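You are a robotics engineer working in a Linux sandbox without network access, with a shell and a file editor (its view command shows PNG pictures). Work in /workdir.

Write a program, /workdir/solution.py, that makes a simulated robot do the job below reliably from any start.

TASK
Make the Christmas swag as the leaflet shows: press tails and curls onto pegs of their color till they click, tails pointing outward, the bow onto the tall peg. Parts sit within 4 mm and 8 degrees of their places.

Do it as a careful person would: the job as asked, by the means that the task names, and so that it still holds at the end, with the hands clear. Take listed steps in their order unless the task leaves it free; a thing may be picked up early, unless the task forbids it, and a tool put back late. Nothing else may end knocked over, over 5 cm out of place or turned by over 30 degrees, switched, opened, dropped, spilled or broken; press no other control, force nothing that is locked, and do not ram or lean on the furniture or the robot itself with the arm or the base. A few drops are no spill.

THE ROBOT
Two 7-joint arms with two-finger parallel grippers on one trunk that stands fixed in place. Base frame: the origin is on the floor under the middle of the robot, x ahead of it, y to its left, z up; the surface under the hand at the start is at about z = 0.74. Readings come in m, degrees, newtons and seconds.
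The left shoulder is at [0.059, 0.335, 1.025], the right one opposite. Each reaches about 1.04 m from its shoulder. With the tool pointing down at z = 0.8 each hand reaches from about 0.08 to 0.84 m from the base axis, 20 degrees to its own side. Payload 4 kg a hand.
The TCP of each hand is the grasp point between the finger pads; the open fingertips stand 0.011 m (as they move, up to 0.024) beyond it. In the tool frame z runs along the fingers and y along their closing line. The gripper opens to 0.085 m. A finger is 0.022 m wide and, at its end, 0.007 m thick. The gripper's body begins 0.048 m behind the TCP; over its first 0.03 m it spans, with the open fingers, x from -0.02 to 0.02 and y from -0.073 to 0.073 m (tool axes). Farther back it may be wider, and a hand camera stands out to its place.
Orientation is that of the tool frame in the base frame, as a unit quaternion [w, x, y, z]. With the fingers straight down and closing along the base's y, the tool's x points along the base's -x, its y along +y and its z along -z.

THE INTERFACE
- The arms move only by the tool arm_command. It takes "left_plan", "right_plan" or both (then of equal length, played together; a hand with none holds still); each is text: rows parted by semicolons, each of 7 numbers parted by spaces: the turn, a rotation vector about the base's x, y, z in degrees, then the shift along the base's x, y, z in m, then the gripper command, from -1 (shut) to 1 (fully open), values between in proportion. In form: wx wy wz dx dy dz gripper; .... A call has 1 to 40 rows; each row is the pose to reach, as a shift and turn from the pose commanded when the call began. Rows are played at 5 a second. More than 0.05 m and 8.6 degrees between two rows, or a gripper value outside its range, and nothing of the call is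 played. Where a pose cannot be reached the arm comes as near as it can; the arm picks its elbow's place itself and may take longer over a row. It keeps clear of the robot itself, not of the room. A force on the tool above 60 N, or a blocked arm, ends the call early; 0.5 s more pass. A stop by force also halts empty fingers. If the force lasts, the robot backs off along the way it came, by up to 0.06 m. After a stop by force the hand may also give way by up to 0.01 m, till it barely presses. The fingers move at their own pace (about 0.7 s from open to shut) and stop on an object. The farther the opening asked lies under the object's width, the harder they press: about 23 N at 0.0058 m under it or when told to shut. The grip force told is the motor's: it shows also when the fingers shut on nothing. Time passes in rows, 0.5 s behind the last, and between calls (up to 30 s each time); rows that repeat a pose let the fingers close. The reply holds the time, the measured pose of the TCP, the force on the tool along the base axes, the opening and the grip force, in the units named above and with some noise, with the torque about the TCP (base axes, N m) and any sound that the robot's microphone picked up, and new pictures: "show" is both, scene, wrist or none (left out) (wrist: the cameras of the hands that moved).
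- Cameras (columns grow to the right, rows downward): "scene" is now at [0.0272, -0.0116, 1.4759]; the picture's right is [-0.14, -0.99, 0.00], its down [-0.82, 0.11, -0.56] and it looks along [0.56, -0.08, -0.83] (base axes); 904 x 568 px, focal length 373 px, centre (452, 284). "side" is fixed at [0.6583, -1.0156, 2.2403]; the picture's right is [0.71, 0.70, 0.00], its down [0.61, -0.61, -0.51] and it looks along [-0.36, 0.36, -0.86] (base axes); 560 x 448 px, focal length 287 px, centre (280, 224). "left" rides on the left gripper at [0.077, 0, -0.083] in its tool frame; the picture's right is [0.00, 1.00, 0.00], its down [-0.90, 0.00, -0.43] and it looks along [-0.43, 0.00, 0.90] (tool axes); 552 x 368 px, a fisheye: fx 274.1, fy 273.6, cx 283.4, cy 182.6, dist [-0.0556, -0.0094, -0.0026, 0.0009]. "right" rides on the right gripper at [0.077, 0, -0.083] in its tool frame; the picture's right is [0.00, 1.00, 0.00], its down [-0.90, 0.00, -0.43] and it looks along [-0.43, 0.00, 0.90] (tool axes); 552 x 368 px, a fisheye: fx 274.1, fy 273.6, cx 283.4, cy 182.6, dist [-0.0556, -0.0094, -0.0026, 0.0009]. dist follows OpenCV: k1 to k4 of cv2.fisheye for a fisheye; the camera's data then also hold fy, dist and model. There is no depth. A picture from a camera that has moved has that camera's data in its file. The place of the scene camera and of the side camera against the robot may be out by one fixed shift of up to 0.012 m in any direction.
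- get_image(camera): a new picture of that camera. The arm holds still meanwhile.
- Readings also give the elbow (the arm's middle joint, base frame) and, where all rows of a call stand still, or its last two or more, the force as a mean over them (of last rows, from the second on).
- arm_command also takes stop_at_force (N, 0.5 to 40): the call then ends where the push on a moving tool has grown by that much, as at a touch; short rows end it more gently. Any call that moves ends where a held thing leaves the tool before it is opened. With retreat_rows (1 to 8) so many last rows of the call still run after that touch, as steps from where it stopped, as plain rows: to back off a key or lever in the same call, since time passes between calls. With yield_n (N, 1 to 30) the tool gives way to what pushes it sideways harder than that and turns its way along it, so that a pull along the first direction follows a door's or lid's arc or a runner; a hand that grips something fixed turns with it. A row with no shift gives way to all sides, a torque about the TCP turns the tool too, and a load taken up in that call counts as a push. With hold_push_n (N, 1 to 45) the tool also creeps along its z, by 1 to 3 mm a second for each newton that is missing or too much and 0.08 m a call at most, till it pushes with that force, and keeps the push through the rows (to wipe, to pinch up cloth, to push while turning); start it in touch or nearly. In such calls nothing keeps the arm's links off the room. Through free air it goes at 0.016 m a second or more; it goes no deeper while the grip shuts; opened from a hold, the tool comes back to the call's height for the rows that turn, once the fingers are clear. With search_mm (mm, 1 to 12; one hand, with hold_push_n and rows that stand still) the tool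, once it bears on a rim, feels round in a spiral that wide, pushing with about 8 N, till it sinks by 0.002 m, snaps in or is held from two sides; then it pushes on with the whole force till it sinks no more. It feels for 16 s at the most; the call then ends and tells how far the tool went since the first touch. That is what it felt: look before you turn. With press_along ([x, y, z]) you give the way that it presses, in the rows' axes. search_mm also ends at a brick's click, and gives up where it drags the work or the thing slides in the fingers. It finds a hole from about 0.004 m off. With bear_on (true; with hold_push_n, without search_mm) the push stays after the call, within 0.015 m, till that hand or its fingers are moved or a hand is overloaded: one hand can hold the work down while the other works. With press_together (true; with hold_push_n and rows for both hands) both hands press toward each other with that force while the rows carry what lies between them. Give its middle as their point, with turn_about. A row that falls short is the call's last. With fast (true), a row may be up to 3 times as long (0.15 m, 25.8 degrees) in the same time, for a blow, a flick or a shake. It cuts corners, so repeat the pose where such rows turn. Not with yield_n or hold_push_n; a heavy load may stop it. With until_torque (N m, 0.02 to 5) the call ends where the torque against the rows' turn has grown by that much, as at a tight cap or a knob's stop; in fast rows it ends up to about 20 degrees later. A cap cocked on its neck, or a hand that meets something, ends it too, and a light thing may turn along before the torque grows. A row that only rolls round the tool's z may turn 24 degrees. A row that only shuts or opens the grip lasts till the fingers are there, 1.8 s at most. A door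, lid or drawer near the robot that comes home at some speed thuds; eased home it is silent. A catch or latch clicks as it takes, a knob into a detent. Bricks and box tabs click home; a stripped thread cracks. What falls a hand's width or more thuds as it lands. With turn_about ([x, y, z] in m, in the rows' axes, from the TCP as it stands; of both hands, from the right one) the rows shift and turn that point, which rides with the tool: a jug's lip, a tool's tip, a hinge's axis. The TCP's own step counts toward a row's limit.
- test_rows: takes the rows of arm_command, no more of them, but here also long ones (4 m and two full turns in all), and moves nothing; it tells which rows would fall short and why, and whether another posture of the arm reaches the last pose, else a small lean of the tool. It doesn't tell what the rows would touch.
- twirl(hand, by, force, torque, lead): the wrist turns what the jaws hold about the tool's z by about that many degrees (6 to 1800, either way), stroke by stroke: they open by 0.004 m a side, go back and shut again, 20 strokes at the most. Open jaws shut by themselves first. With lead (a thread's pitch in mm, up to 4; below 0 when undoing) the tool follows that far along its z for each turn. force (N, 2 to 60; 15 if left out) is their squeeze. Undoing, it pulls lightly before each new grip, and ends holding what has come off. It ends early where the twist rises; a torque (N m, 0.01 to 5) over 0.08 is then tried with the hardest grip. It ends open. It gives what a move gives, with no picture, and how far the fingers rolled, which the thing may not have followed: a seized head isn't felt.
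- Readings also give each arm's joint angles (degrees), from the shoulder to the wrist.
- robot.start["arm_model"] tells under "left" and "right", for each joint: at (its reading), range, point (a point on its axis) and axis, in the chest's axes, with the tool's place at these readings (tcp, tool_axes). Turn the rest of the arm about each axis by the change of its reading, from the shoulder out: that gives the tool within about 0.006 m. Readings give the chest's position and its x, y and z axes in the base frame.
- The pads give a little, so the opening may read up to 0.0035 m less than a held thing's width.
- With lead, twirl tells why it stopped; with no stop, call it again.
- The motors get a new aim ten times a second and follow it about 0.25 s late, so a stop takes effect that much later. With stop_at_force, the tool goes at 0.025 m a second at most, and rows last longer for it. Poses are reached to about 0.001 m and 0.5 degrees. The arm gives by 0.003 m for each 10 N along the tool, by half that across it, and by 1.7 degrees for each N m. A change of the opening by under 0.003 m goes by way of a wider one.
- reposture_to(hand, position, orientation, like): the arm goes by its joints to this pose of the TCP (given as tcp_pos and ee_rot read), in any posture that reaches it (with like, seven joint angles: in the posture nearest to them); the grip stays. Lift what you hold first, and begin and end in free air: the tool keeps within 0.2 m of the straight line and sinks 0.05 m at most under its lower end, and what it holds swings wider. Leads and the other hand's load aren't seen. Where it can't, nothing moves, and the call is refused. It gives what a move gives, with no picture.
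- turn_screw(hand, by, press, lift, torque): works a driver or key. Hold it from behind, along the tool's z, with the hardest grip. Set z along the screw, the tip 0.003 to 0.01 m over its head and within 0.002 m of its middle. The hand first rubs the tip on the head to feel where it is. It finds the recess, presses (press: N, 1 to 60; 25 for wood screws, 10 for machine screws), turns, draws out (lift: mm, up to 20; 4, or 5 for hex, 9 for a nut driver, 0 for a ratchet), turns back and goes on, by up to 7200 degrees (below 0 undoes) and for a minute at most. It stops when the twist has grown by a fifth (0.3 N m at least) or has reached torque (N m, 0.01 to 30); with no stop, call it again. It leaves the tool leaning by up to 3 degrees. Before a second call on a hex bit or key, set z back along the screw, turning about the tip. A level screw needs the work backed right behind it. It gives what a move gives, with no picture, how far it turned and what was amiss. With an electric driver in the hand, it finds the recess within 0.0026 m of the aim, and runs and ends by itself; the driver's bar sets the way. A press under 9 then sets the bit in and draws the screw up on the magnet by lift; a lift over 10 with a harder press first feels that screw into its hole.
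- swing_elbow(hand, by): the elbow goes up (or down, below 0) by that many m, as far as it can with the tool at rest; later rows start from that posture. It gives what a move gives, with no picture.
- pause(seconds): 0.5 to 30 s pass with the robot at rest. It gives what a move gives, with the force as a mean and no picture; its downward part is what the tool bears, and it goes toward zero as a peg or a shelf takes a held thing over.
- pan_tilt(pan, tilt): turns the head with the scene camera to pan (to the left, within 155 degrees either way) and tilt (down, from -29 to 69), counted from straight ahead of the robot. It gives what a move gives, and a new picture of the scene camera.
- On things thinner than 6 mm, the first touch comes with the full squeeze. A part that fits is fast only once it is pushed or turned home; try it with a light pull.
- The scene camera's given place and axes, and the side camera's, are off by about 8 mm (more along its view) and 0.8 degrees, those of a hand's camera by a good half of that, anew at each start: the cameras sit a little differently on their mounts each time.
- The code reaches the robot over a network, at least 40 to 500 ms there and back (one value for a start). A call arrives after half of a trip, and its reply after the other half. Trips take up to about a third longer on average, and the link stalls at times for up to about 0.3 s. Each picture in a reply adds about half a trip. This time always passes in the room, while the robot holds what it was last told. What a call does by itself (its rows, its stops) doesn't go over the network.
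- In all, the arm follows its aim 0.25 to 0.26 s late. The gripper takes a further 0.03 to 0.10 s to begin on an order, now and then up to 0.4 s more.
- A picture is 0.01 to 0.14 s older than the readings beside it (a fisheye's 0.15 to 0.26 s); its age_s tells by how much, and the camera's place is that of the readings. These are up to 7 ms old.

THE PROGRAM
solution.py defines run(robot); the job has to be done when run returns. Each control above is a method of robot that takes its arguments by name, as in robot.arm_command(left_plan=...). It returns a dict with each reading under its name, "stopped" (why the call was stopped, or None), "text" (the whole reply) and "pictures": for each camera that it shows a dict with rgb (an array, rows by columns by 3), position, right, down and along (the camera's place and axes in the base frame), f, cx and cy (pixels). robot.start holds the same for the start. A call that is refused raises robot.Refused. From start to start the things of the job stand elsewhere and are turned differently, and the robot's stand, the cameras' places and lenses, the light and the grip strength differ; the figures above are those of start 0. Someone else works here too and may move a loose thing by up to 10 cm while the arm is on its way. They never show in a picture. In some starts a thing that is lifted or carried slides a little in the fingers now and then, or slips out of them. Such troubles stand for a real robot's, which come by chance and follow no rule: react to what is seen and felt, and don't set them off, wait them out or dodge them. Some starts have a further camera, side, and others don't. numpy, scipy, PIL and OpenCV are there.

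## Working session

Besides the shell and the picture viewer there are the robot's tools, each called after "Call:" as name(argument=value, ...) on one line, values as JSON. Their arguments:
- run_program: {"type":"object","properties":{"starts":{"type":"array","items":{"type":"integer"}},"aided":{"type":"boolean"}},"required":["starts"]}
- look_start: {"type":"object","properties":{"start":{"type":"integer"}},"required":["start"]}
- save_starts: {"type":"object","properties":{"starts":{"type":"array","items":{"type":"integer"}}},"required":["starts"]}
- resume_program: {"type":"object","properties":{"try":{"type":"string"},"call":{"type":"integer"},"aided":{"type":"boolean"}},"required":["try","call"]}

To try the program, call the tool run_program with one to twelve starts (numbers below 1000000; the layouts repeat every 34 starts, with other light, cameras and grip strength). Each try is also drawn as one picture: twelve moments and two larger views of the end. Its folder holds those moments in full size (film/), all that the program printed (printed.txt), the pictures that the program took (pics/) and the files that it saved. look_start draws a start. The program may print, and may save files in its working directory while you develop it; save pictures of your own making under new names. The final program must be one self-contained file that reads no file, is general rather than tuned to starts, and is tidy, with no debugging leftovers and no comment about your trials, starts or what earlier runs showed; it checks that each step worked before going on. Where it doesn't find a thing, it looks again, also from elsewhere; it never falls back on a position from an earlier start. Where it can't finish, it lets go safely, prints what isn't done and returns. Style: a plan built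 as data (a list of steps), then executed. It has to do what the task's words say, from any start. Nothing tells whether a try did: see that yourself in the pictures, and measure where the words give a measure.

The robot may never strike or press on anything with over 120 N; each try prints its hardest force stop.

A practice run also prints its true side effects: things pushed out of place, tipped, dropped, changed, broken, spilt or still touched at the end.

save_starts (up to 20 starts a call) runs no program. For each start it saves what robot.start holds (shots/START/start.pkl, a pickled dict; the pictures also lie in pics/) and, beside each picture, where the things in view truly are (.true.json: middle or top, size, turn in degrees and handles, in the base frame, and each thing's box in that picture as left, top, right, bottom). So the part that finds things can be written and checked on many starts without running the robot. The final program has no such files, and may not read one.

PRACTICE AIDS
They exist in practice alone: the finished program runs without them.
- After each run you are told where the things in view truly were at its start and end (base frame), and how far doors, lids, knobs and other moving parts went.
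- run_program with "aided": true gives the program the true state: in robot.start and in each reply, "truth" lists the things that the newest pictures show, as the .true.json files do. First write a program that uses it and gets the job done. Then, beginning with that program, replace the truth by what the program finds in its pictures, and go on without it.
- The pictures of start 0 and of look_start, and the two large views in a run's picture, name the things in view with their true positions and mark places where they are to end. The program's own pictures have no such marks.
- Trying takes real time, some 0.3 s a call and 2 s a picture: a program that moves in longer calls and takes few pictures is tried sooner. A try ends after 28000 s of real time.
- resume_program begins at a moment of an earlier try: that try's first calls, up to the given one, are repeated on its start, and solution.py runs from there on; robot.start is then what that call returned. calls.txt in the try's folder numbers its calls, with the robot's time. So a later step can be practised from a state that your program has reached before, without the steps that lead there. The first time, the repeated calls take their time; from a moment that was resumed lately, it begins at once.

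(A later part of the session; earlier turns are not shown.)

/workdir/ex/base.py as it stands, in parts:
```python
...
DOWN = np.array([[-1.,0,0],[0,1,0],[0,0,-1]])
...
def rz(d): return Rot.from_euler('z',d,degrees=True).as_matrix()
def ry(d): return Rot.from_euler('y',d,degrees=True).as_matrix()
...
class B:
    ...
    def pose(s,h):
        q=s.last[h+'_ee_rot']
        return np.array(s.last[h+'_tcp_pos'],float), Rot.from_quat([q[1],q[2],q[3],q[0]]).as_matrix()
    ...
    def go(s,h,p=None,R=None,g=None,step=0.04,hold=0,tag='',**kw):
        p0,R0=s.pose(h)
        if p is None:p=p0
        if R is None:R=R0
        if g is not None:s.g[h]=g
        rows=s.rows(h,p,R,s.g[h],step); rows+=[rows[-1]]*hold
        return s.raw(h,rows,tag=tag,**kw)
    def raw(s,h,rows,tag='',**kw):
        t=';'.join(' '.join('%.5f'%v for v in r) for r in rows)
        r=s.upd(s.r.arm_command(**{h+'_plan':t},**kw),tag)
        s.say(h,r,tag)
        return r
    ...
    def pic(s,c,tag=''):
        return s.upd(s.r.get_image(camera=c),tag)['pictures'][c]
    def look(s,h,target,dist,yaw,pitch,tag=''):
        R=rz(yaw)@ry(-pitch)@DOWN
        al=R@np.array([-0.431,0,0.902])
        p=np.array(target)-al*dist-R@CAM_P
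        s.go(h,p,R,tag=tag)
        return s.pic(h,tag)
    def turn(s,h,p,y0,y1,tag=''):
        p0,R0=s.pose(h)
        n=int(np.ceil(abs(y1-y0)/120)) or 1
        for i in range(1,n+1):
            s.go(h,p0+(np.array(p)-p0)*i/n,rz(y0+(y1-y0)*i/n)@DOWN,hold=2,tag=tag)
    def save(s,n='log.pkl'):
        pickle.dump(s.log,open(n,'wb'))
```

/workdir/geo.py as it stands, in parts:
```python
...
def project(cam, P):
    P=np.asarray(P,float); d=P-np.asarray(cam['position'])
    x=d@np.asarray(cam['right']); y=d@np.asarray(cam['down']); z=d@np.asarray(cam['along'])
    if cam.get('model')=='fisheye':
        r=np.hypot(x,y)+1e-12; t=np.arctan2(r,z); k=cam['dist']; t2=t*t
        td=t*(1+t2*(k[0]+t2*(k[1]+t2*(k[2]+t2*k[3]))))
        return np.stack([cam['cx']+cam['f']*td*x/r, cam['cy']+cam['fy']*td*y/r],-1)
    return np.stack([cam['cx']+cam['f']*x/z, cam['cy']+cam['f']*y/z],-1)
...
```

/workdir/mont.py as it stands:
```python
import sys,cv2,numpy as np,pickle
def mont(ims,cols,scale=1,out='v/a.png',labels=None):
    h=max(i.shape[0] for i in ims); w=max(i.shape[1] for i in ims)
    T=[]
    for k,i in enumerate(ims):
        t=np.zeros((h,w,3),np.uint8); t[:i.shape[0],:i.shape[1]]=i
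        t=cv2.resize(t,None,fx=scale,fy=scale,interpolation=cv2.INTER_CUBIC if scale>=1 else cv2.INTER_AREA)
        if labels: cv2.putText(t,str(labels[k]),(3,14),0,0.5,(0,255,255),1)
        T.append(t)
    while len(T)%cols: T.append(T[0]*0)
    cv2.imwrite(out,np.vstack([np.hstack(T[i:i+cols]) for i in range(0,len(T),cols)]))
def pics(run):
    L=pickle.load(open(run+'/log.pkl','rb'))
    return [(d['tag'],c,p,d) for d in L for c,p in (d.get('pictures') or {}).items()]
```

View /workdir/v/a.png

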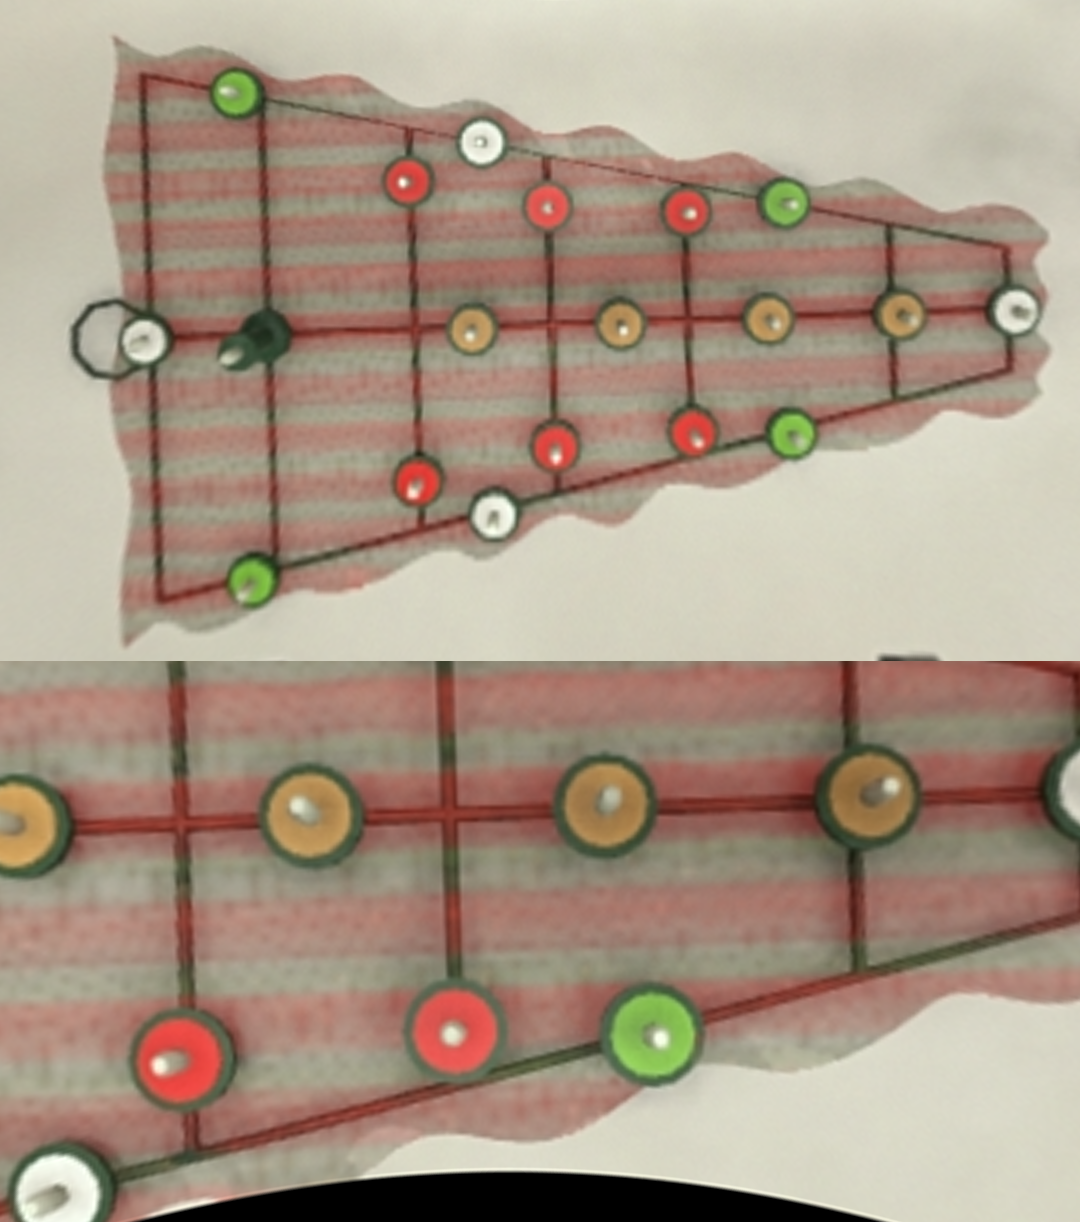

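```bash
cd /workdir; cat > ba.py <<'E'
from mont import *
import geo
from scipy.optimize import least_squares
from scipy.spatial.transform import Rotation as Rot
from scipy.ndimage import gaussian_filter1d
px={'g':[(237,92),(252,579),(784,203),(791,433)],'w':[(146,341),(481,142),(493,515),(1013,310)],'t':[(472,329),(620,324),(768,319),(901,314)],'r':[(408,182),(417,482),(547,206),(555,447),(686,212),(693,431)]}
kinds=[k for k in px for _ in px[k]]
X0=np.array([(0.68-r*0.0005,0.2-c*0.0005,0.747) for k in px for c,r in px[k]])
CH={'g':[0,1,0],'w':[.3,.4,.3],'t':[.7,.3,0],'r':[1,0,0]}
def sample(cam,P,img):
    uv=geo.project(cam,P).astype(np.float32)
    return cv2.remap(img,uv[...,0],uv[...,1],cv2.INTER_CUBIC)
def disc(cam,c,kind,R=0.0105):
    img=cam['rgb'].astype(np.float32)@np.float32(CH[kind])
    a=np.arange(48)*2*np.pi/48; D=np.c_[np.cos(a),np.sin(a),0*a]
    c=np.array(c,float)
    for span in (0.006,0.003,0.002):
        r=R+np.linspace(-span,span,41)
        s=sample(cam,c+D[:,None]*r[None,:,None],img)
        g=-gaussian_filter1d(s,0.0004/(r[1]-r[0]),axis=1,order=1)/(r[1]-r[0])
        i=g.argmax(1); e=r[i]; w=np.clip(g.max(1),0,None); w=np.minimum(w/np.median(w+1e-9),1)
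        A=np.c_[D[:,:2],np.ones(48)]; ww=w.copy()
        for _ in range(8):
            p=np.linalg.lstsq(A*ww[:,None],e*ww,rcond=None)[0]; res=e-A@p
            ww=w/(1+(res/0.0004)**2)**.5*(abs(res)<max(0.0006,3*np.median(abs(res))))
        c[:2]+=p[:2]
    return c,p[2],np.mean(abs(res)<0.0004)
def corr(cam,q):
    M=np.array([cam['right'],cam['down'],cam['along']],float).T
    c=dict(cam); c['position']=np.asarray(cam['position'])+M@q[:3]
    M2=M@Rot.from_rotvec(q[3:6]).as_matrix(); c['right'],c['down'],c['along']=M2.T
    if len(q)>6:
        c['f']=cam['f']*(1+q[6]);c['fy']=cam['fy']*(1+q[6]);c['cx']=cam['cx']+q[7]*300;c['cy']=cam['cy']+q[8]*300
    return c
if __name__=='__main__':
  P=[p for p in pics('runs/005_start0') if p[0]=='cal']
  for nq in (6,9):
    Q={'left':np.zeros(nq),'right':np.zeros(nq)}; X=X0.copy()
    for it in range(4):
        obs=[]
        for j,(t,h,cam,d) in enumerate(P):
            cc=corr(cam,Q[h])
            for i in range(18):
                v=X[i]-cc['position'];v/=np.linalg.norm(v)
                uv=geo.project(cc,X[i])
                if -v[2]<0.62 or v@cc['along']<0.7 or not(15<uv[1]<350):continue
                c,r,q=disc(cc,X[i],kinds[i])
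                if q>0.7 and abs(r-0.0105)<0.001: obs.append((j,i,geo.project(cc,c),r))
        def res(p):
            Qs={'left':p[:nq],'right':p[nq:2*nq]};Xs=np.c_[p[2*nq:-1].reshape(-1,2),np.full(18,p[-1])]
            cs=[corr(cam,Qs[h]) for t,h,cam,d in P]
            pr=[geo.project(c,Xs) for c in cs]
            return np.concatenate([pr[j][i]-uv for j,i,uv,r in obs])
        s=least_squares(res,np.r_[Q['left'],Q['right'],X[:,:2].ravel(),X[0,2]],loss='soft_l1',f_scale=0.5,x_scale=0.001)
        p=s.x;Q={'left':p[:nq],'right':p[nq:2*nq]};X=np.c_[p[2*nq:-1].reshape(-1,2),np.full(18,p[-1])]
        print(len(obs),np.sqrt(np.mean(s.fun**2)),np.median([o[3] for o in obs]),p[-1])
    print({h:np.round(Q[h]*1000,2) for h in Q})
    e=s.fun.reshape(-1,2);J=np.array([o[0] for o in obs])
    print([ (int((J==j).sum()),np.round(e[J==j].mean(0),2).tolist()) for j in range(len(P))])
    ax=X[7,:2]-X[4,:2];ax/=np.linalg.norm(ax);o=(X[7,:2]+X[4,:2])/2
    print(np.degrees(np.arctan2(ax[1],ax[0])),o)
    print(np.round(1000*(X[:,:2]-o)@np.array([ax,[-ax[1],ax[0]]]).T,1).tolist())
    if nq==6: pickle.dump((Q,X),open('cal0.pkl','wb'))
E
python3 ba.py
```

```text
182 0.3613740856188161 0.010484932204229244 0.752819658593985
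190 0.3637239040028343 0.010523956959004583 0.7525046949559151
192 0.3621342717618734 0.010524731861929534 0.7526847923706496
188 0.36327651577495285 0.010525332356689633 0.7526235008590985
{'left': array([-2.33, -3.36, -0.75, -5.68, -1.36, -0.31]), 'right': array([-3.04, -0.8 , -8.91, -6.02,  0.63, 13.12])}
[(13, [-0.06, -0.49]), (11, [-0.05, -0.57]), (13, [-0.46, 0.22]), (8, [0.28, -0.02]), (13, [0.08, 0.69]), (11, [-0.25, 0.05]), (11, [0.34, -0.23]), (16, [0.11, 0.19]), (9, [0.1, 0.09]), (13, [0.08, 0.3]), (13, [-0.27, 0.49]), (8, [-0.45, -0.27]), (10, [-0.2, -0.83]), (15, [0.22, -0.18]), (12, [0.54, 0.01]), (12, [-0.18, -0.11])]
-88.68988379662926 [ 0.51850885 -0.08888116]
[[-170.2, 123.4], [-170.3, -123.0], [105.0, 58.5], [104.9, -58.7], [-220.1, -0.0], [-47.1, 94.3], [-47.2, -94.5], [220.1, -0.0], [-55.0, 0.0], [20.0, -0.0], [95.0, -0.1], [161.9, -0.0], [-85.0, 75.9], [-85.2, -75.9], [-15.0, 61.0], [-15.1, -60.9], [55.0, 56.0], [55.0, -56.1]]
182 0.3526614919955801 0.010484932204229244 0.7545067215609262
190 0.35251812077949585 0.010519955651445279 0.7543090032730663
193 0.35250721670789853 0.010520853367942031 0.7547896956811241
192 0.3518290571618936 0.010520838842340553 0.7544957326331259
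{'left': array([ -2.39,  -2.23,  -2.48, -15.08,   7.15,   0.31,   0.23,   7.17,
         9.12]), 'right': array([ -3.04,   0.07, -10.97,  -6.61,  10.38,  13.49,   1.32,   8.47,
         0.65])}
[(13, [-0.04, -0.49]), (11, [-0.02, -0.55]), (13, [-0.46, 0.23]), (8, [0.26, -0.04]), (13, [0.06, 0.69]), (12, [-0.18, 0.05]), (11, [0.31, -0.24]), (17, [0.08, 0.18]), (9, [0.1, 0.16]), (13, [0.09, 0.28]), (13, [-0.31, 0.41]), (8, [-0.38, -0.22]), (10, [-0.14, -0.8]), (15, [0.21, -0.18]), (13, [0.48, 0.03]), (13, [-0.2, -0.02])]
-88.68152289849587 [ 0.51852603 -0.08882832]
[[-170.1, 123.4], [-170.3, -123.1], [105.0, 58.5], [105.1, -58.8], [-220.0, 0.0], [-47.1, 94.3], [-47.1, -94.4], [220.0, 0.0], [-55.0, 0.0], [20.0, -0.1], [95.0, -0.1], [162.0, 0.0], [-85.0, 75.9], [-85.0, -75.9], [-15.0, 61.0], [-15.0, -61.0], [55.0, 55.9], [55.0, -56.2]]
```

```bash
cd /workdir
python3 -c "
from ba import *
Q,X=pickle.load(open('cal0.pkl','rb'))
P=[p for p in pics('runs/005_start0') if p[0]=='parts']
C=[corr(p[2],Q[p[1]]) for p in P]
def loc(c,o,yaw,z,a=(-0.07,0.07),b=0.075,res=0.0004):
    U,V=np.meshgrid(np.arange(a[0],a[1],res),np.arange(b,-b,-res));y=np.radians(yaw)
    Pw=np.stack([o[0]+U*np.cos(y)-V*np.sin(y),o[1]+U*np.sin(y)+V*np.cos(y),0*U+z],-1)
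    return sample(c,Pw,c['rgb'])[...,::-1].copy()
I=[]
for z in (0.774+0.003,):
  for c in C[:3]: I.append(loc(c,(0.33,0.364),-6,z))
  I.append(loc(C[0],(0.475,0.369),-174,z))
  for c in C[3:]: I.append(loc(c,(0.459,0.248),-154,0.815,(-.035,.035),.0375,.0002))
  I.append(loc(C[3],(0.638,0.279),-62,0.815,(-.035,.035),.0375,.0002))
  I.append(loc(C[3],(0.576,0.399),96,0.815,(-.035,.035),.0375,.0002))
for i in I: cv2.drawMarker(i,(175,187),(255,0,0),0,20,1)
mont(I,4,1)
"
```

```text
(no output)
```

View /workdir/v/a.png

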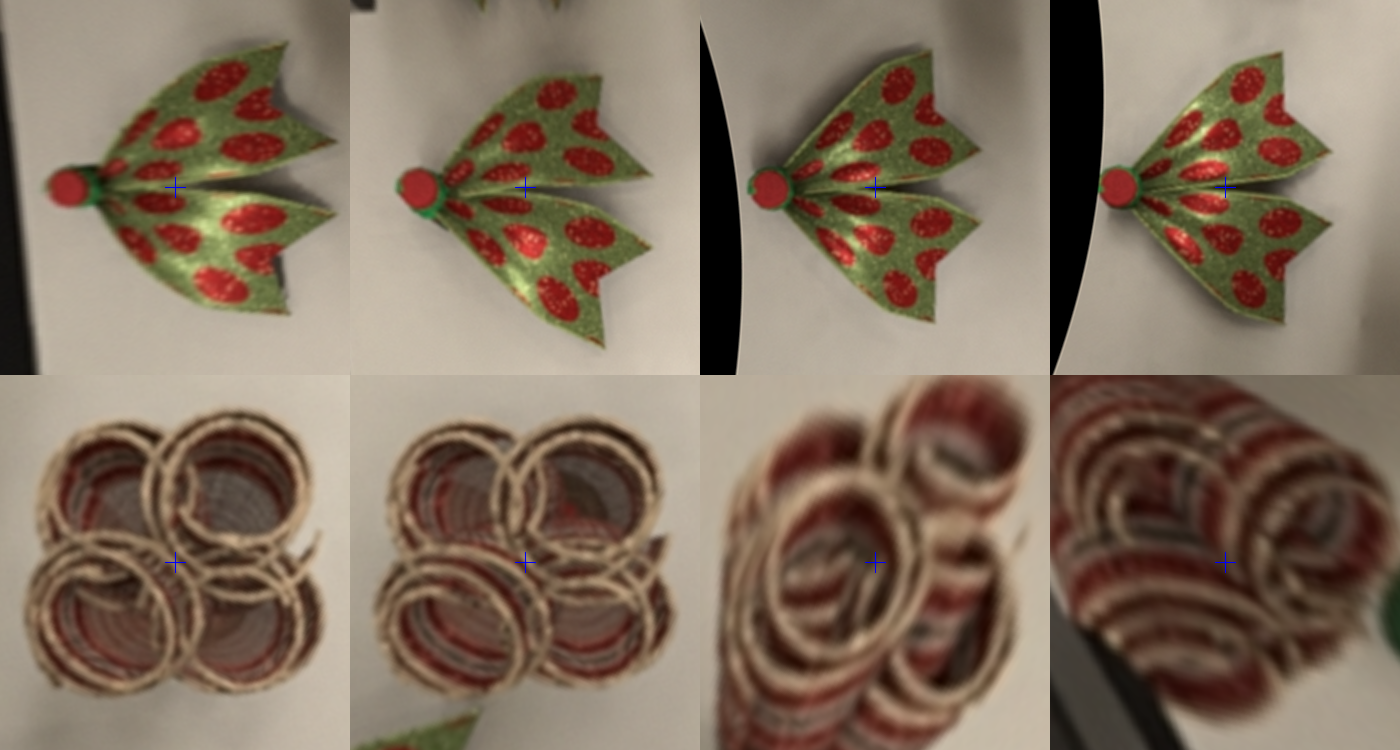

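```bash
cd /workdir; cat >> ex/base.py <<'E'
FO=np.array([0.5185,-0.0889]); FY=-88.69
def peg(u,v): return FO+rz(FY)[:2,:2]@np.array([u,v])/1000
def d2(a): return np.array([np.cos(np.radians(a)),np.sin(np.radians(a))])
def brief(s,h,r,tag):
    extra=[l for l in r['text'].split('\n') if not l.startswith(('left','right','chest','head','clock','truth'))]
    print(tag,h[0],r['clock'],r[h+'_tcp_pos'],'F',r[h+'_contact_force'],'T',r[h+'_ft_torque'],'w',r[h+'_grip_width'],r[h+'_gripper_force'],r['stopped'] or '',extra or '')
B.say=brief
def fine(b,h,p,R,tag=''):
    b.go(h,p,R,hold=2,tag=tag); b.go(h,p,R,hold=2,tag=tag)
def step(b,h,dz,n,tag='step'):
    for i in range(n):
        r=b.raw(h,[[0,0,0,0,0,dz,b.g[h]]]*3,tag)
        if r[h+'_contact_force'][2]>30: break
E
cat > ex/e3.py <<'E'
def run(robot):
    b=B(robot); h='left'
    try:
        b.go('right',[0.45,-0.4,1.05],DOWN)
        s=np.array([0.475,0.369])-0.0425*d2(-174)
        b.turn(h,[*s,0.86],0,186)
        R=rz(186)@DOWN
        b.go(h,g=0.0,hold=3)
        fine(b,h,[*s,0.80],R); b.pic(h,'pre')
        fine(b,h,[*s,0.773],R); b.pic(h,'at')
        b.go(h,g=-1,hold=5,tag='grip'); b.pic(h,'gripped')
        b.go(h,[*s,0.86],R,hold=2,tag='lift'); b.pic(h,'lifted')
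        p=peg(-170,-123.3); R=rz(FY-80)@DOWN
        b.go(h,[*p,0.86],R)
        fine(b,h,[*p,0.805],R); b.pic(h,'above')
        step(b,h,-0.002,4)
        b.pic(h,'mid')
        step(b,h,-0.001,22)
        b.pic(h,'down')
        print(b.last['text'])
        b.go(h,b.pose(h)[0]+[0,0,0.003],g=-1,hold=2,tag='ease')
        b.go(h,g=-0.2,hold=4,tag='open')
        b.go(h,[*p,0.86],R,hold=2); b.pic(h,'after')
        print([t for t in b.last['truth']['things']] if isinstance(b.last['truth'],dict) else b.last['truth'])
    finally:
        b.save()
E
cat ex/base.py ex/e3.py > solution.py
```

```text
(no output)
```

Call:
run_program(starts=[0], aided=true)

```text
start 0: the program ran to its end; ended at 60 s after 50 calls; force stops 0; side effects: none; picture: runs/006_start0/film.png
truly, at the start (base frame, m): wire tree frame middle [0.518, -0.076, 0.763], turned -89.0 degrees; dotted ribbon tails middle [0.33, 0.364, 0.757], turned -6.0 degrees; dotted ribbon tails middle [0.332, 0.509, 0.757], turned -93.0 degrees; dotted ribbon tails middle [0.475, 0.369, 0.757], turned -174.0 degrees; dotted ribbon tails middle [0.51, 0.524, 0.757], turned 71.0 degrees; striped ribbon tails middle [0.326, -0.424, 0.757], turned -4.0 degrees; striped ribbon tails middle [0.307, -0.703, 0.757], turned 168.0 degrees; striped ribbon tails middle [0.476, -0.442, 0.757], turned -171.0 degrees; striped ribbon tails middle [0.496, -0.653, 0.757], turned -9.0 degrees; jute curl bundle middle [0.459, 0.248, 0.779], turned -154.0 degrees; jute curl bundle middle [0.638, 0.279, 0.779], turned -62.0 degrees; jute curl bundle middle [0.576, 0.399, 0.779], turned 96.0 degrees; jute curl bundle middle [0.639, 0.518, 0.779], turned -8.0 degrees; red mesh curl bundle middle [0.595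, -0.378, 0.779], turned -108.0 degrees; red mesh curl bundle middle [0.594, -0.53, 0.779], turned -19.0 degrees; red mesh curl bundle middle [0.343, -0.559, 0.779], turned -136.0 degrees
truly, at the end (base frame, m): wire tree frame middle [0.513, -0.075, 0.763], turned -88.0 degrees; dotted ribbon tails middle [0.33, 0.364, 0.757], turned -6.0 degrees; dotted ribbon tails middle [0.332, 0.509, 0.757], turned -93.0 degrees; dotted ribbon tails middle [0.341, 0.068, 0.765], turned -168.0 degrees; dotted ribbon tails middle [0.51, 0.524, 0.757], turned 71.0 degrees; striped ribbon tails middle [0.326, -0.424, 0.757], turned -4.0 degrees; striped ribbon tails middle [0.307, -0.703, 0.757], turned 168.0 degrees; striped ribbon tails middle [0.476, -0.442, 0.757], turned -171.0 degrees; striped ribbon tails middle [0.496, -0.653, 0.757], turned -9.0 degrees; jute curl bundle middle [0.459, 0.248, 0.779], turned -154.0 degrees; jute curl bundle middle [0.638, 0.279, 0.779], turned -62.0 degrees; jute curl bundle middle [0.576, 0.399, 0.779], turned 96.0 degrees; jute curl bundle middle [0.639, 0.518, 0.779], turned -8.0 degrees; red mesh curl bundle middle [0.595, -0.378, 0.779], turned -108.0 degrees; red mesh curl bundle middle [0.594, -0.53, 0.779], turned -19.0 degrees; red mesh curl bundle middle [0.343, -0.559, 0.779], turned -136.0 degrees
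 59.5 [0.3917, 0.0781, 0.8591] F [0.2, -0.5, 0.2] T [0.03, 0.01, -0.01] w 0.034 0.0  
[{'name': 'wire tree frame', 'centre': [0.513, -0.075, 0.763], 'size': [0.497, 0.305, 0.048], 'yaw': -88.0, 'tilt': 0, 'foot_top_z': [0.739, 0.787]}, {'name': 'dotted ribbon tails', 'centre': [0.33, 0.364, 0.757], 'size': [0.102, 0.127, 0.034], 'yaw': -6.0, 'tilt': 0, 'foot_top_z': [0.74, 0.774]}, {'name': 'dotted ribbon tails', 'centre': [0.332, 0.509, 0.757], 'size': [0.102, 0.127, 0.034], 'yaw': -93.0, 'tilt': 0, 'foot_top_z': [0.74, 0.774]}, {'name': 'dotted ribbon tails', 'centre': [0.341, 0.068, 0.765], 'size': [0.102, 0.127, 0.034], 'yaw': -168.0, 'tilt': 0, 'foot_top_z': [0.748, 0.782]}, {'name': 'dotted ribbon tails', 'centre': [0.51, 0.524, 0.757], 'size': [0.102, 0.127, 0.034], 'yaw': 71.0, 'tilt': 0, 'foot_top_z': [0.74, 0.774]}, {'name': 'striped ribbon tails', 'centre': [0.326, -0.424, 0.757], 'size': [0.102, 0.127, 0.034], 'yaw': -4.0, 'tilt': 0, 'foot_top_z': [0.74, 0.774]}, {'name': 'striped ribbon tails', 'centre': [0.307, -0.703, 0.757], 'size': [0.102, 0.127, 0.034], 'yaw': 168.0, 'tilt': 0, 'foot_top_z': [0.74, 0.774]}, {'name': 'striped ribbon tails', 'centre': [0.476, -0.442, 0.757], 'size': [0.102, 0.127, 0.034], 'yaw': -171.0, 'tilt': 0, 'foot_top_z': [0.74, 0.774]}, {'name': 'striped ribbon tails', 'centre': [0.496, -0.653, 0.757], 'size': [0.102, 0.127, 0.034], 'yaw': -9.0, 'tilt': 0, 'foot_top_z': [0.74, 0.774]}, {'name': 'jute curl bundle', 'centre': [0.459, 0.248, 0.779], 'size': [0.052, 0.052, 0.078], 'yaw': -154.0, 'tilt': 0, 'foot_top_z': [0.74, 0.818]}, {'name': 'jute curl bundle', 'centre': [0.638, 0.279, 0.779], 'size': [0.052, 0.052, 0.078], 'yaw': -62.0, 'tilt': 0, 'foot_top_z': [0.74, 0.818]}, {'name': 'jute curl bundle', 'centre': [0.576, 0.399, 0.779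], 'size': [0.052, 0.052, 0.078], 'yaw': 96.0, 'tilt': 0, 'foot_top_z': [0.74, 0.818]}, {'name': 'jute curl bundle', 'centre': [0.639, 0.518, 0.779], 'size': [0.052, 0.052, 0.078], 'yaw': -8.0, 'tilt': 0, 'foot_top_z': [0.74, 0.818]}, {'name': 'red mesh curl bundle', 'centre': [0.595, -0.378, 0.779], 'size': [0.052, 0.052, 0.078], 'yaw': -108.0, 'tilt': 0, 'foot_top_z': [0.74, 0.818]}, {'name': 'red mesh curl bundle', 'centre': [0.594, -0.53, 0.779], 'size': [0.052, 0.052, 0.078], 'yaw': -19.0, 'tilt': 0, 'foot_top_z': [0.74, 0.818]}, {'name': 'red mesh curl bundle', 'centre': [0.343, -0.559, 0.779], 'size': [0.052, 0.052, 0.078], 'yaw': -136.0, 'tilt': 0, 'foot_top_z': [0.74, 0.818]}]
```

```bash
cd /workdir; cut -c1-260 runs/006_start0/printed.txt | head -70; python3 -c "
from mont import *
P=pics('runs/006_start0')
mont([p[2]['rgb'][80:,110:460,::-1] for p in P],4,1.1,labels=[p[0] for p in P])"
```

```text
 r 1.8 [0.4499, -0.4007, 1.0495] F [0.2, -0.4, 0.8] T [0.0, 0.0, -0.03] w 0.0851 0.0  
 l 5.2 [0.5114, 0.2858, 0.9497] F [-0.5, 0.7, 0.0] T [0.02, -0.01, -0.01] w 0.085 0.0  
 l 8.6 [0.5179, 0.3722, 0.8608] F [-0.6, -0.5, -0.4] T [-0.03, 0.0, 0.04] w 0.085 0.1  
 l 10.3 [0.518, 0.3722, 0.861] F [-0.5, 0.9, -0.5] T [0.0, -0.03, 0.0] w 0.0422 0.0  
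 l 11.7 [0.517, 0.3735, 0.7997] F [0.1, 1.5, -1.0] T [0.02, 0.01, 0.02] w 0.0422 0.0  
 l 12.9 [0.5177, 0.3731, 0.7997] F [0.0, -0.7, 0.4] T [0.0, 0.0, 0.02] w 0.0422 0.1  
 l 14.2 [0.5168, 0.3745, 0.7729] F [0.3, -0.7, -0.2] T [0.0, -0.03, -0.03] w 0.0422 0.1  
 l 15.3 [0.5176, 0.373, 0.7724] F [0.4, -0.5, 0.4] T [0.03, -0.04, 0.01] w 0.0422 0.0  
grip l 17.6 [0.5175, 0.373, 0.7724] F [0.9, -0.8, 0.6] T [0.0, 0.0, 0.01] w 0.0159 23.4  
lift l 19.3 [0.5172, 0.3736, 0.8604] F [-0.7, -0.1, -0.9] T [0.01, 0.01, 0.0] w 0.0159 22.7  
 l 21.8 [0.39, 0.0773, 0.8596] F [0.2, -0.3, 0.6] T [0.0, 0.02, 0.0] w 0.0159 23.1  
 l 23.2 [0.3921, 0.0788, 0.8049] F [0.6, 0.5, 0.0] T [-0.02, -0.02, 0.01] w 0.0159 23.2  
 l 24.3 [0.392, 0.0778, 0.8052] F [1.2, 0.4, 0.2] T [-0.02, -0.01, -0.01] w 0.0159 22.6  
step l 25.6 [0.3915, 0.078, 0.8039] F [0.4, -0.2, -0.2] T [-0.02, 0.0, 0.03] w 0.0159 22.9  
step l 26.8 [0.3916, 0.0782, 0.8015] F [-0.6, -0.1, 0.0] T [-0.02, -0.01, 0.01] w 0.0159 22.9  
step l 27.9 [0.3917, 0.0783, 0.7996] F [-0.6, -0.2, -0.5] T [0.03, 0.01, 0.03] w 0.0159 23.0  
step l 29.1 [0.3916, 0.0782, 0.7978] F [0.5, -0.5, 0.5] T [0.01, -0.03, 0.01] w 0.0159 23.1  
step l 30.4 [0.3918, 0.0782, 0.7967] F [0.2, -0.1, 0.1] T [-0.02, 0.01, -0.05] w 0.0159 22.8  
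step l 31.5 [0.3916, 0.0783, 0.7956] F [1.4, 0.3, -0.2] T [0.02, -0.02, 0.03] w 0.0159 22.9  
step l 32.7 [0.3915, 0.0783, 0.7947] F [0.5, -0.5, -0.5] T [0.02, 0.03, 0.03] w 0.0159 23.0  
step l 33.9 [0.3917, 0.0781, 0.7938] F [0.1, -0.4, 0.9] T [0.01, -0.02, 0.02] w 0.0159 22.6  
step l 35.0 [0.3914, 0.0781, 0.7927] F [0.2, -0.3, 0.0] T [0.02, 0.03, -0.01] w 0.0159 22.9  
step l 36.2 [0.3917, 0.0783, 0.7916] F [0.1, -1.0, 0.2] T [-0.01, 0.01, 0.01] w 0.0159 22.8  
step l 37.4 [0.392, 0.0782, 0.7912] F [1.0, -0.9, 1.5] T [0.0, 0.03, 0.01] w 0.0159 23.2  
step l 38.5 [0.392, 0.0781, 0.7912] F [0.0, 0.3, 4.5] T [0.03, 0.04, -0.04] w 0.0159 22.7  
step l 39.7 [0.392, 0.0781, 0.7911] F [-0.6, 1.3, 7.4] T [0.03, 0.04, -0.02] w 0.0159 23.0  
step l 40.9 [0.3921, 0.0779, 0.7911] F [-1.7, 1.7, 10.0] T [0.03, 0.04, 0.02] w 0.0159 22.8  
step l 42.1 [0.3922, 0.0778, 0.7911] F [-0.2, 1.2, 9.1] T [0.05, 0.03, -0.02] w 0.0159 22.8  
step l 43.2 [0.3923, 0.0779, 0.7911] F [-2.4, 0.5, 12.5] T [-0.03, 0.07, -0.01] w 0.0159 22.6  
step l 44.4 [0.3924, 0.0776, 0.791] F [-1.7, 2.2, 13.4] T [0.04, 0.05, -0.04] w 0.0159 22.9  
step l 45.6 [0.392, 0.0771, 0.7902] F [-2.1, 0.7, 15.7] T [0.04, 0.11, 0.0] w 0.0159 22.6  
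step l 46.7 [0.3922, 0.0768, 0.7901] F [-2.9, 0.3, 15.1] T [0.02, 0.1, 0.03] w 0.0159 22.3  
step l 47.9 [0.3918, 0.0766, 0.789] F [-2.1, 0.6, 16.9] T [0.02, 0.14, 0.0] w 0.0159 22.6  
step l 49.1 [0.3926, 0.0768, 0.7889] F [-0.4, 0.2, 16.2] T [0.07, 0.2, -0.01] w 0.0159 23.2  
step l 50.2 [0.3928, 0.0768, 0.7888] F [-1.0, 1.6, 19.3] T [0.03, 0.23, -0.02] w 0.0159 22.9  
step l 51.4 [0.3931, 0.0768, 0.7888] F [-2.2, 0.8, 22.0] T [0.06, 0.22, 0.02] w 0.0159 22.2  
step l 52.6 [0.3934, 0.0769, 0.7888] F [-0.6, 1.9, 22.9] T [0.05, 0.23, 0.0] w 0.0159 23.1  
step l 53.8 [0.3941, 0.077, 0.7874] F [0.6, 2.7, 21.6] T [0.03, 0.2, -0.02] w 0.0159 23.0  
step l 54.9 [0.3958, 0.0781, 0.7859] F [2.8, 3.0, 20.1] T [0.08, 0.16, 0.01] w 0.0159 22.5  
taken
ease l 56.2 [0.3916, 0.0782, 0.778] F [-0.2, -0.1, -2.2] T [0.02, 0.13, 0.0] w 0.0159 23.2  ['heard: snap']
open l 58.0 [0.3916, 0.078, 0.7791] F [0.5, 0.0, 0.2] T [-0.03, 0.01, -0.04] w 0.0344 0.0  
 l 59.5 [0.3917, 0.0781, 0.8591] F [0.2, -0.5, 0.2] T [0.03, 0.01, -0.01] w 0.034 0.0  
[{'name': 'wire tree frame', 'centre': [0.513, -0.075, 0.763], 'size': [0.497, 0.305, 0.048], 'yaw': -88.0, 'tilt': 0, 'foot_top_z': [0.739, 0.787]}, {'name': 'dotted ribbon tails', 'centre': [0.33, 0.364, 0.757], 'size': [0.102, 0.127, 0.034], 'yaw': -6.0, 't
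```

View /workdir/v/a.png

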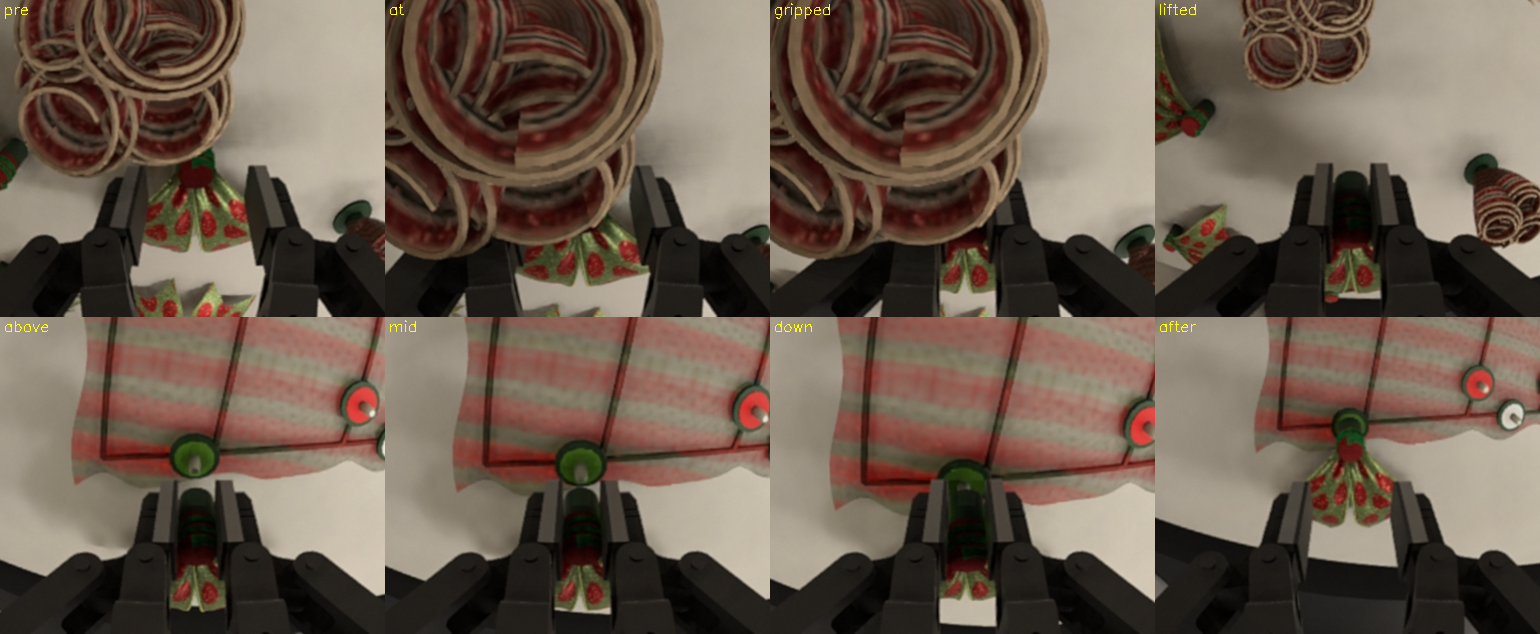

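```bash
cd /workdir; cat > ov.py <<'E'
from ba import *
Q,X=pickle.load(open('cal0.pkl','rb'))
def tool(d,h):
    q=d[h+'_ee_rot'];return np.array(d[h+'_tcp_pos']),Rot.from_quat([q[1],q[2],q[3],q[0]]).as_matrix()
def fix(p):
    c=corr(p[2],Q[p[1]]); t,R=tool(p[3],p[1]); c['position']=c['position']+R[:,2]*0.0046; return c
def circ(c,r,R=np.eye(3)):
    a=np.linspace(0,2*np.pi,40); return np.asarray(c)+r*(np.cos(a)[:,None]*R[:,0]+np.sin(a)[:,None]*R[:,1])
def draw(cam,box,curves,s=4,gamma=0.6):
    x0,y0,x1,y1=box
    im=cv2.resize(cam['rgb'][y0:y1,x0:x1,::-1],None,fx=s,fy=s,interpolation=cv2.INTER_CUBIC)
    im=(255*(im/255.)**gamma).astype(np.uint8)
    for P in curves:
        uv=(geo.project(cam,P)-[x0,y0]+0.5)*s-0.5
        for u in uv: cv2.circle(im,(int(round(u[0])),int(round(u[1]))),1,(255,255,0),-1)
    return im
E
python3 -c "
from ov import *
P=pics('runs/006_start0');I=[]
for k in (3,4,6,7):
    c=fix(P[k]);t,R=tool(P[k][3],'left')
    cv=[circ(t+R[:,2]*0.0324,0.008,R),circ(t-R[:,2]*0.0016,0.0075,R)]+[circ([*X[1,:2],0.748],0.0105),circ([*X[1,:2],0.759],0.002)]
    I.append(draw(c,(240,170,335,345),cv))
mont(I,4)
"
```

```text
Traceback (most recent call last):
  File "<string>", line 5, in <module>
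    c=fix(P[k]);t,R=tool(P[k][3],'left')
  File "/workdir/ov.py", line 6, in fix
    c=corr(p[2],Q[p[1]]); t,R=tool(p[3],p[1]); c['position']=c['position']+R[:,2]*0.0046; return c
                              ~~~~^^^^^^^^^^^
  File "/workdir/ov.py", line 4, in tool
    q=d[h+'_ee_rot'];return np.array(d[h+'_tcp_pos']),Rot.from_quat([q[1],q[2],q[3],q[0]]).as_matrix()
      ~^^^^^^^^^^^^^
KeyError: 'left_ee_rot'
```

View /workdir/v/a.png

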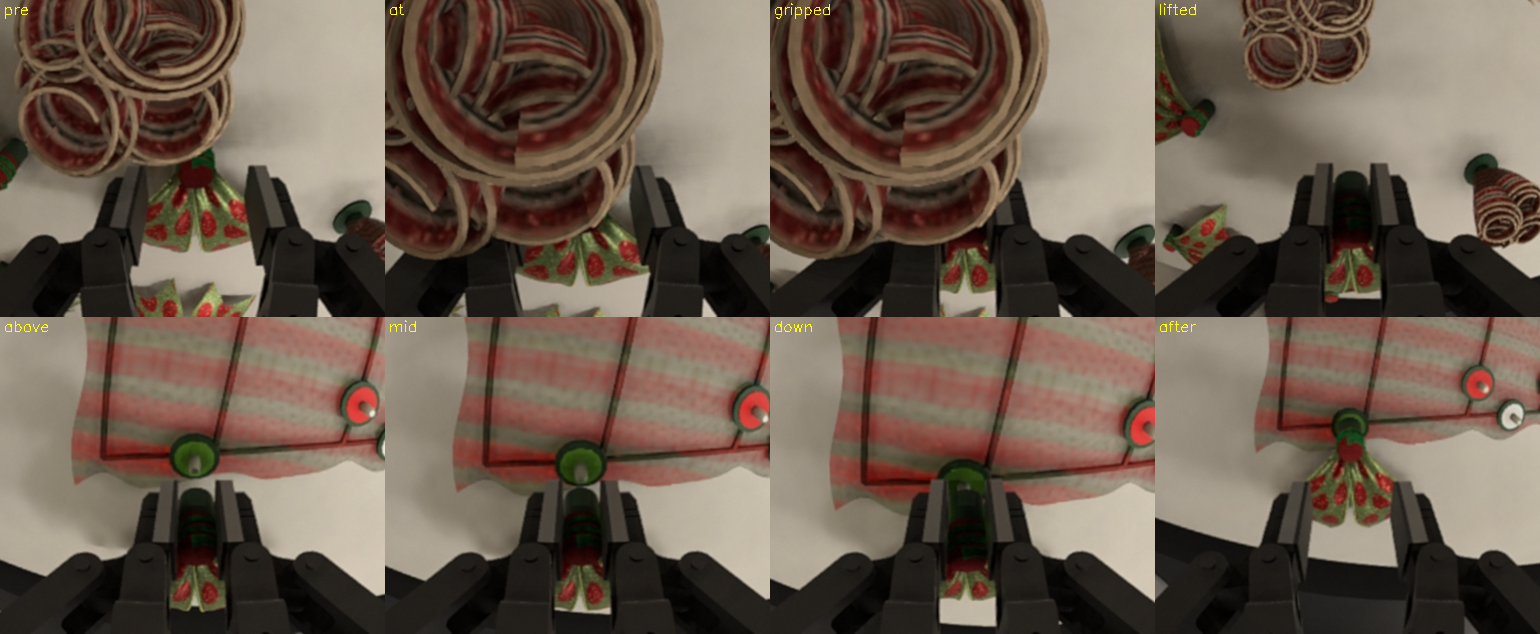

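```bash
cd /workdir; python3 - <<'E'
s=open('mont.py').read()
s=s.replace("    return [(d['tag']","    last={}\n    for i,d in enumerate(L):\n        last.update({k:v for k,v in d.items() if k!='pictures'}); L[i]={**last,**d}\n    return [(d['tag']")
open('mont.py','w').write(s)
E
python3 -c "
from ov import *
P=pics('runs/006_start0');I=[]
for k in (3,4,6,7):
    c=fix(P[k]);t,R=tool(P[k][3],'left')
    print(R.T@(P[k][2]['position']-t),R.T@(c['position']-t))
    cv=[circ(t+R[:,2]*0.0324,0.008,R),circ(t-R[:,2]*0.0016,0.0075,R)]+[circ([*X[1,:2],0.748],0.0105),circ([*X[1,:2],0.759],0.002)]
    I.append(draw(c,(240,170,335,345),cv))
mont(I,4)
"
```

```text
[ 0.07680181  0.00012824 -0.08288037] [ 0.08015778 -0.00219834 -0.0775114 ]
[ 0.07677376  0.00031643 -0.08317271] [ 0.08013383 -0.00200439 -0.07780264]
[ 0.07684487 -0.00012919 -0.0830389 ] [ 0.08020105 -0.00245603 -0.07766985]
[ 0.07688913 -0.00015327 -0.08306268] [ 0.08024491 -0.00248046 -0.07769431]
```

View /workdir/v/a.png

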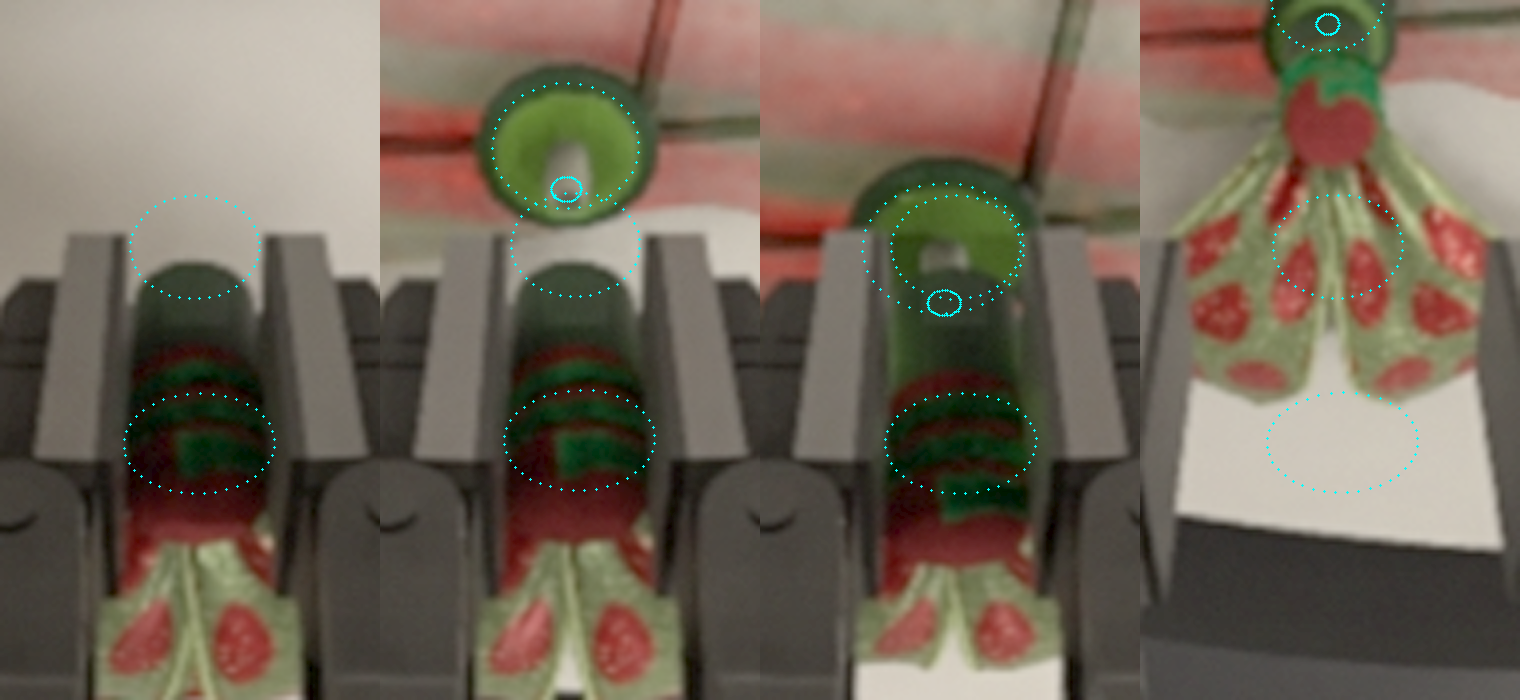

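```bash
cd /workdir
cat >> ex/base.py <<'E'
def tr(b,i):
    t=b.last['truth'][i]; return np.array(t['centre']),t['yaw'],t['tilt']
def near(b,name,xy):
    L=[t for t in b.last['truth'] if name in t['name']]
    t=min(L,key=lambda t:np.linalg.norm(np.array(t['centre'][:2])-xy[:2])); return np.array(t['centre']),t['yaw'],t['tilt']
E
cat > ex/e4.py <<'E'
def run(robot):
    b=B(robot); h='right'; B.say=lambda *a:None
    try:
        c=np.array([0.326,-0.424,0]); yaw=-4
        b.go(h,[0.29,-0.42,0.86],DOWN,g=-0.1,hold=2)
        for off,tilt in ((0.009,0),(0.006,0),(0.003,0),(0.004,20),(0.001,20)):
            s=np.r_[c[:2]-(0.0425+off)*d2(yaw),0.759]
            R=rz(yaw)@ry(-tilt)@DOWN
            p=s-R[:,2]*0.014
            b.go(h,p+[0,0,0.035],R,hold=1); fine(b,h,p,R)
            b.go(h,g=-1,hold=5,show='wrist',tag='t%g_%d'%(off,tilt))
            c2,y2,t2=near(b,'striped',c)
            print(off,tilt,'before',c,yaw,'after',c2,y2,t2,b.last[h+'_grip_width'],b.last[h+'_contact_force'],b.last[h+'_tcp_pos'],p.round(4))
            b.go(h,g=-0.1,hold=4); b.go(h,p+[0,0,0.035],hold=1,show='wrist',tag='x')
            c,yaw,t=near(b,'striped',c)
        b.go(h,[0.4,-0.4,0.92],DOWN,g=1)
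        c=np.array([0.595,-0.378,0]); yaw=-108
        b.turn(h,[*c[:2],0.88],0,-108)
        for z,dy in ((0.825,0),(0.81,0),(0.795,0),(0.78,0),(0.795,25),(0.795,45)):
            R=rz(yaw+dy)@DOWN; p=np.r_[c[:2],z]
            b.go(h,[*c[:2],0.86],R); fine(b,h,p,R)
            b.go(h,g=-1,hold=5,show='wrist',tag='c%g_%d'%(z,dy))
            c2,y2,t2=near(b,'red',c)
            print(z,dy,'before',c,yaw,'after',c2,y2,t2,b.last[h+'_grip_width'],b.last[h+'_contact_force'])
            b.go(h,g=1,hold=4); b.go(h,[*c[:2],0.86],hold=1,show='wrist',tag='x')
            c,yaw,t=near(b,'red',c)
        b.go(h,[0.6,-0.35,0.97])
        bow=[0.81,-0.35,0.78]
        b.go(h,[0.65,-0.35,0.97],DOWN)
        for y,pit,d in ((0,10,0.2),(0,40,0.22),(-45,35,0.22),(25,35,0.22)):
            b.look(h,bow,d,y,pit,'bow')
    finally:
        b.save()
E
cat ex/base.py ex/e4.py > solution.py
```

```text
(no output)
```

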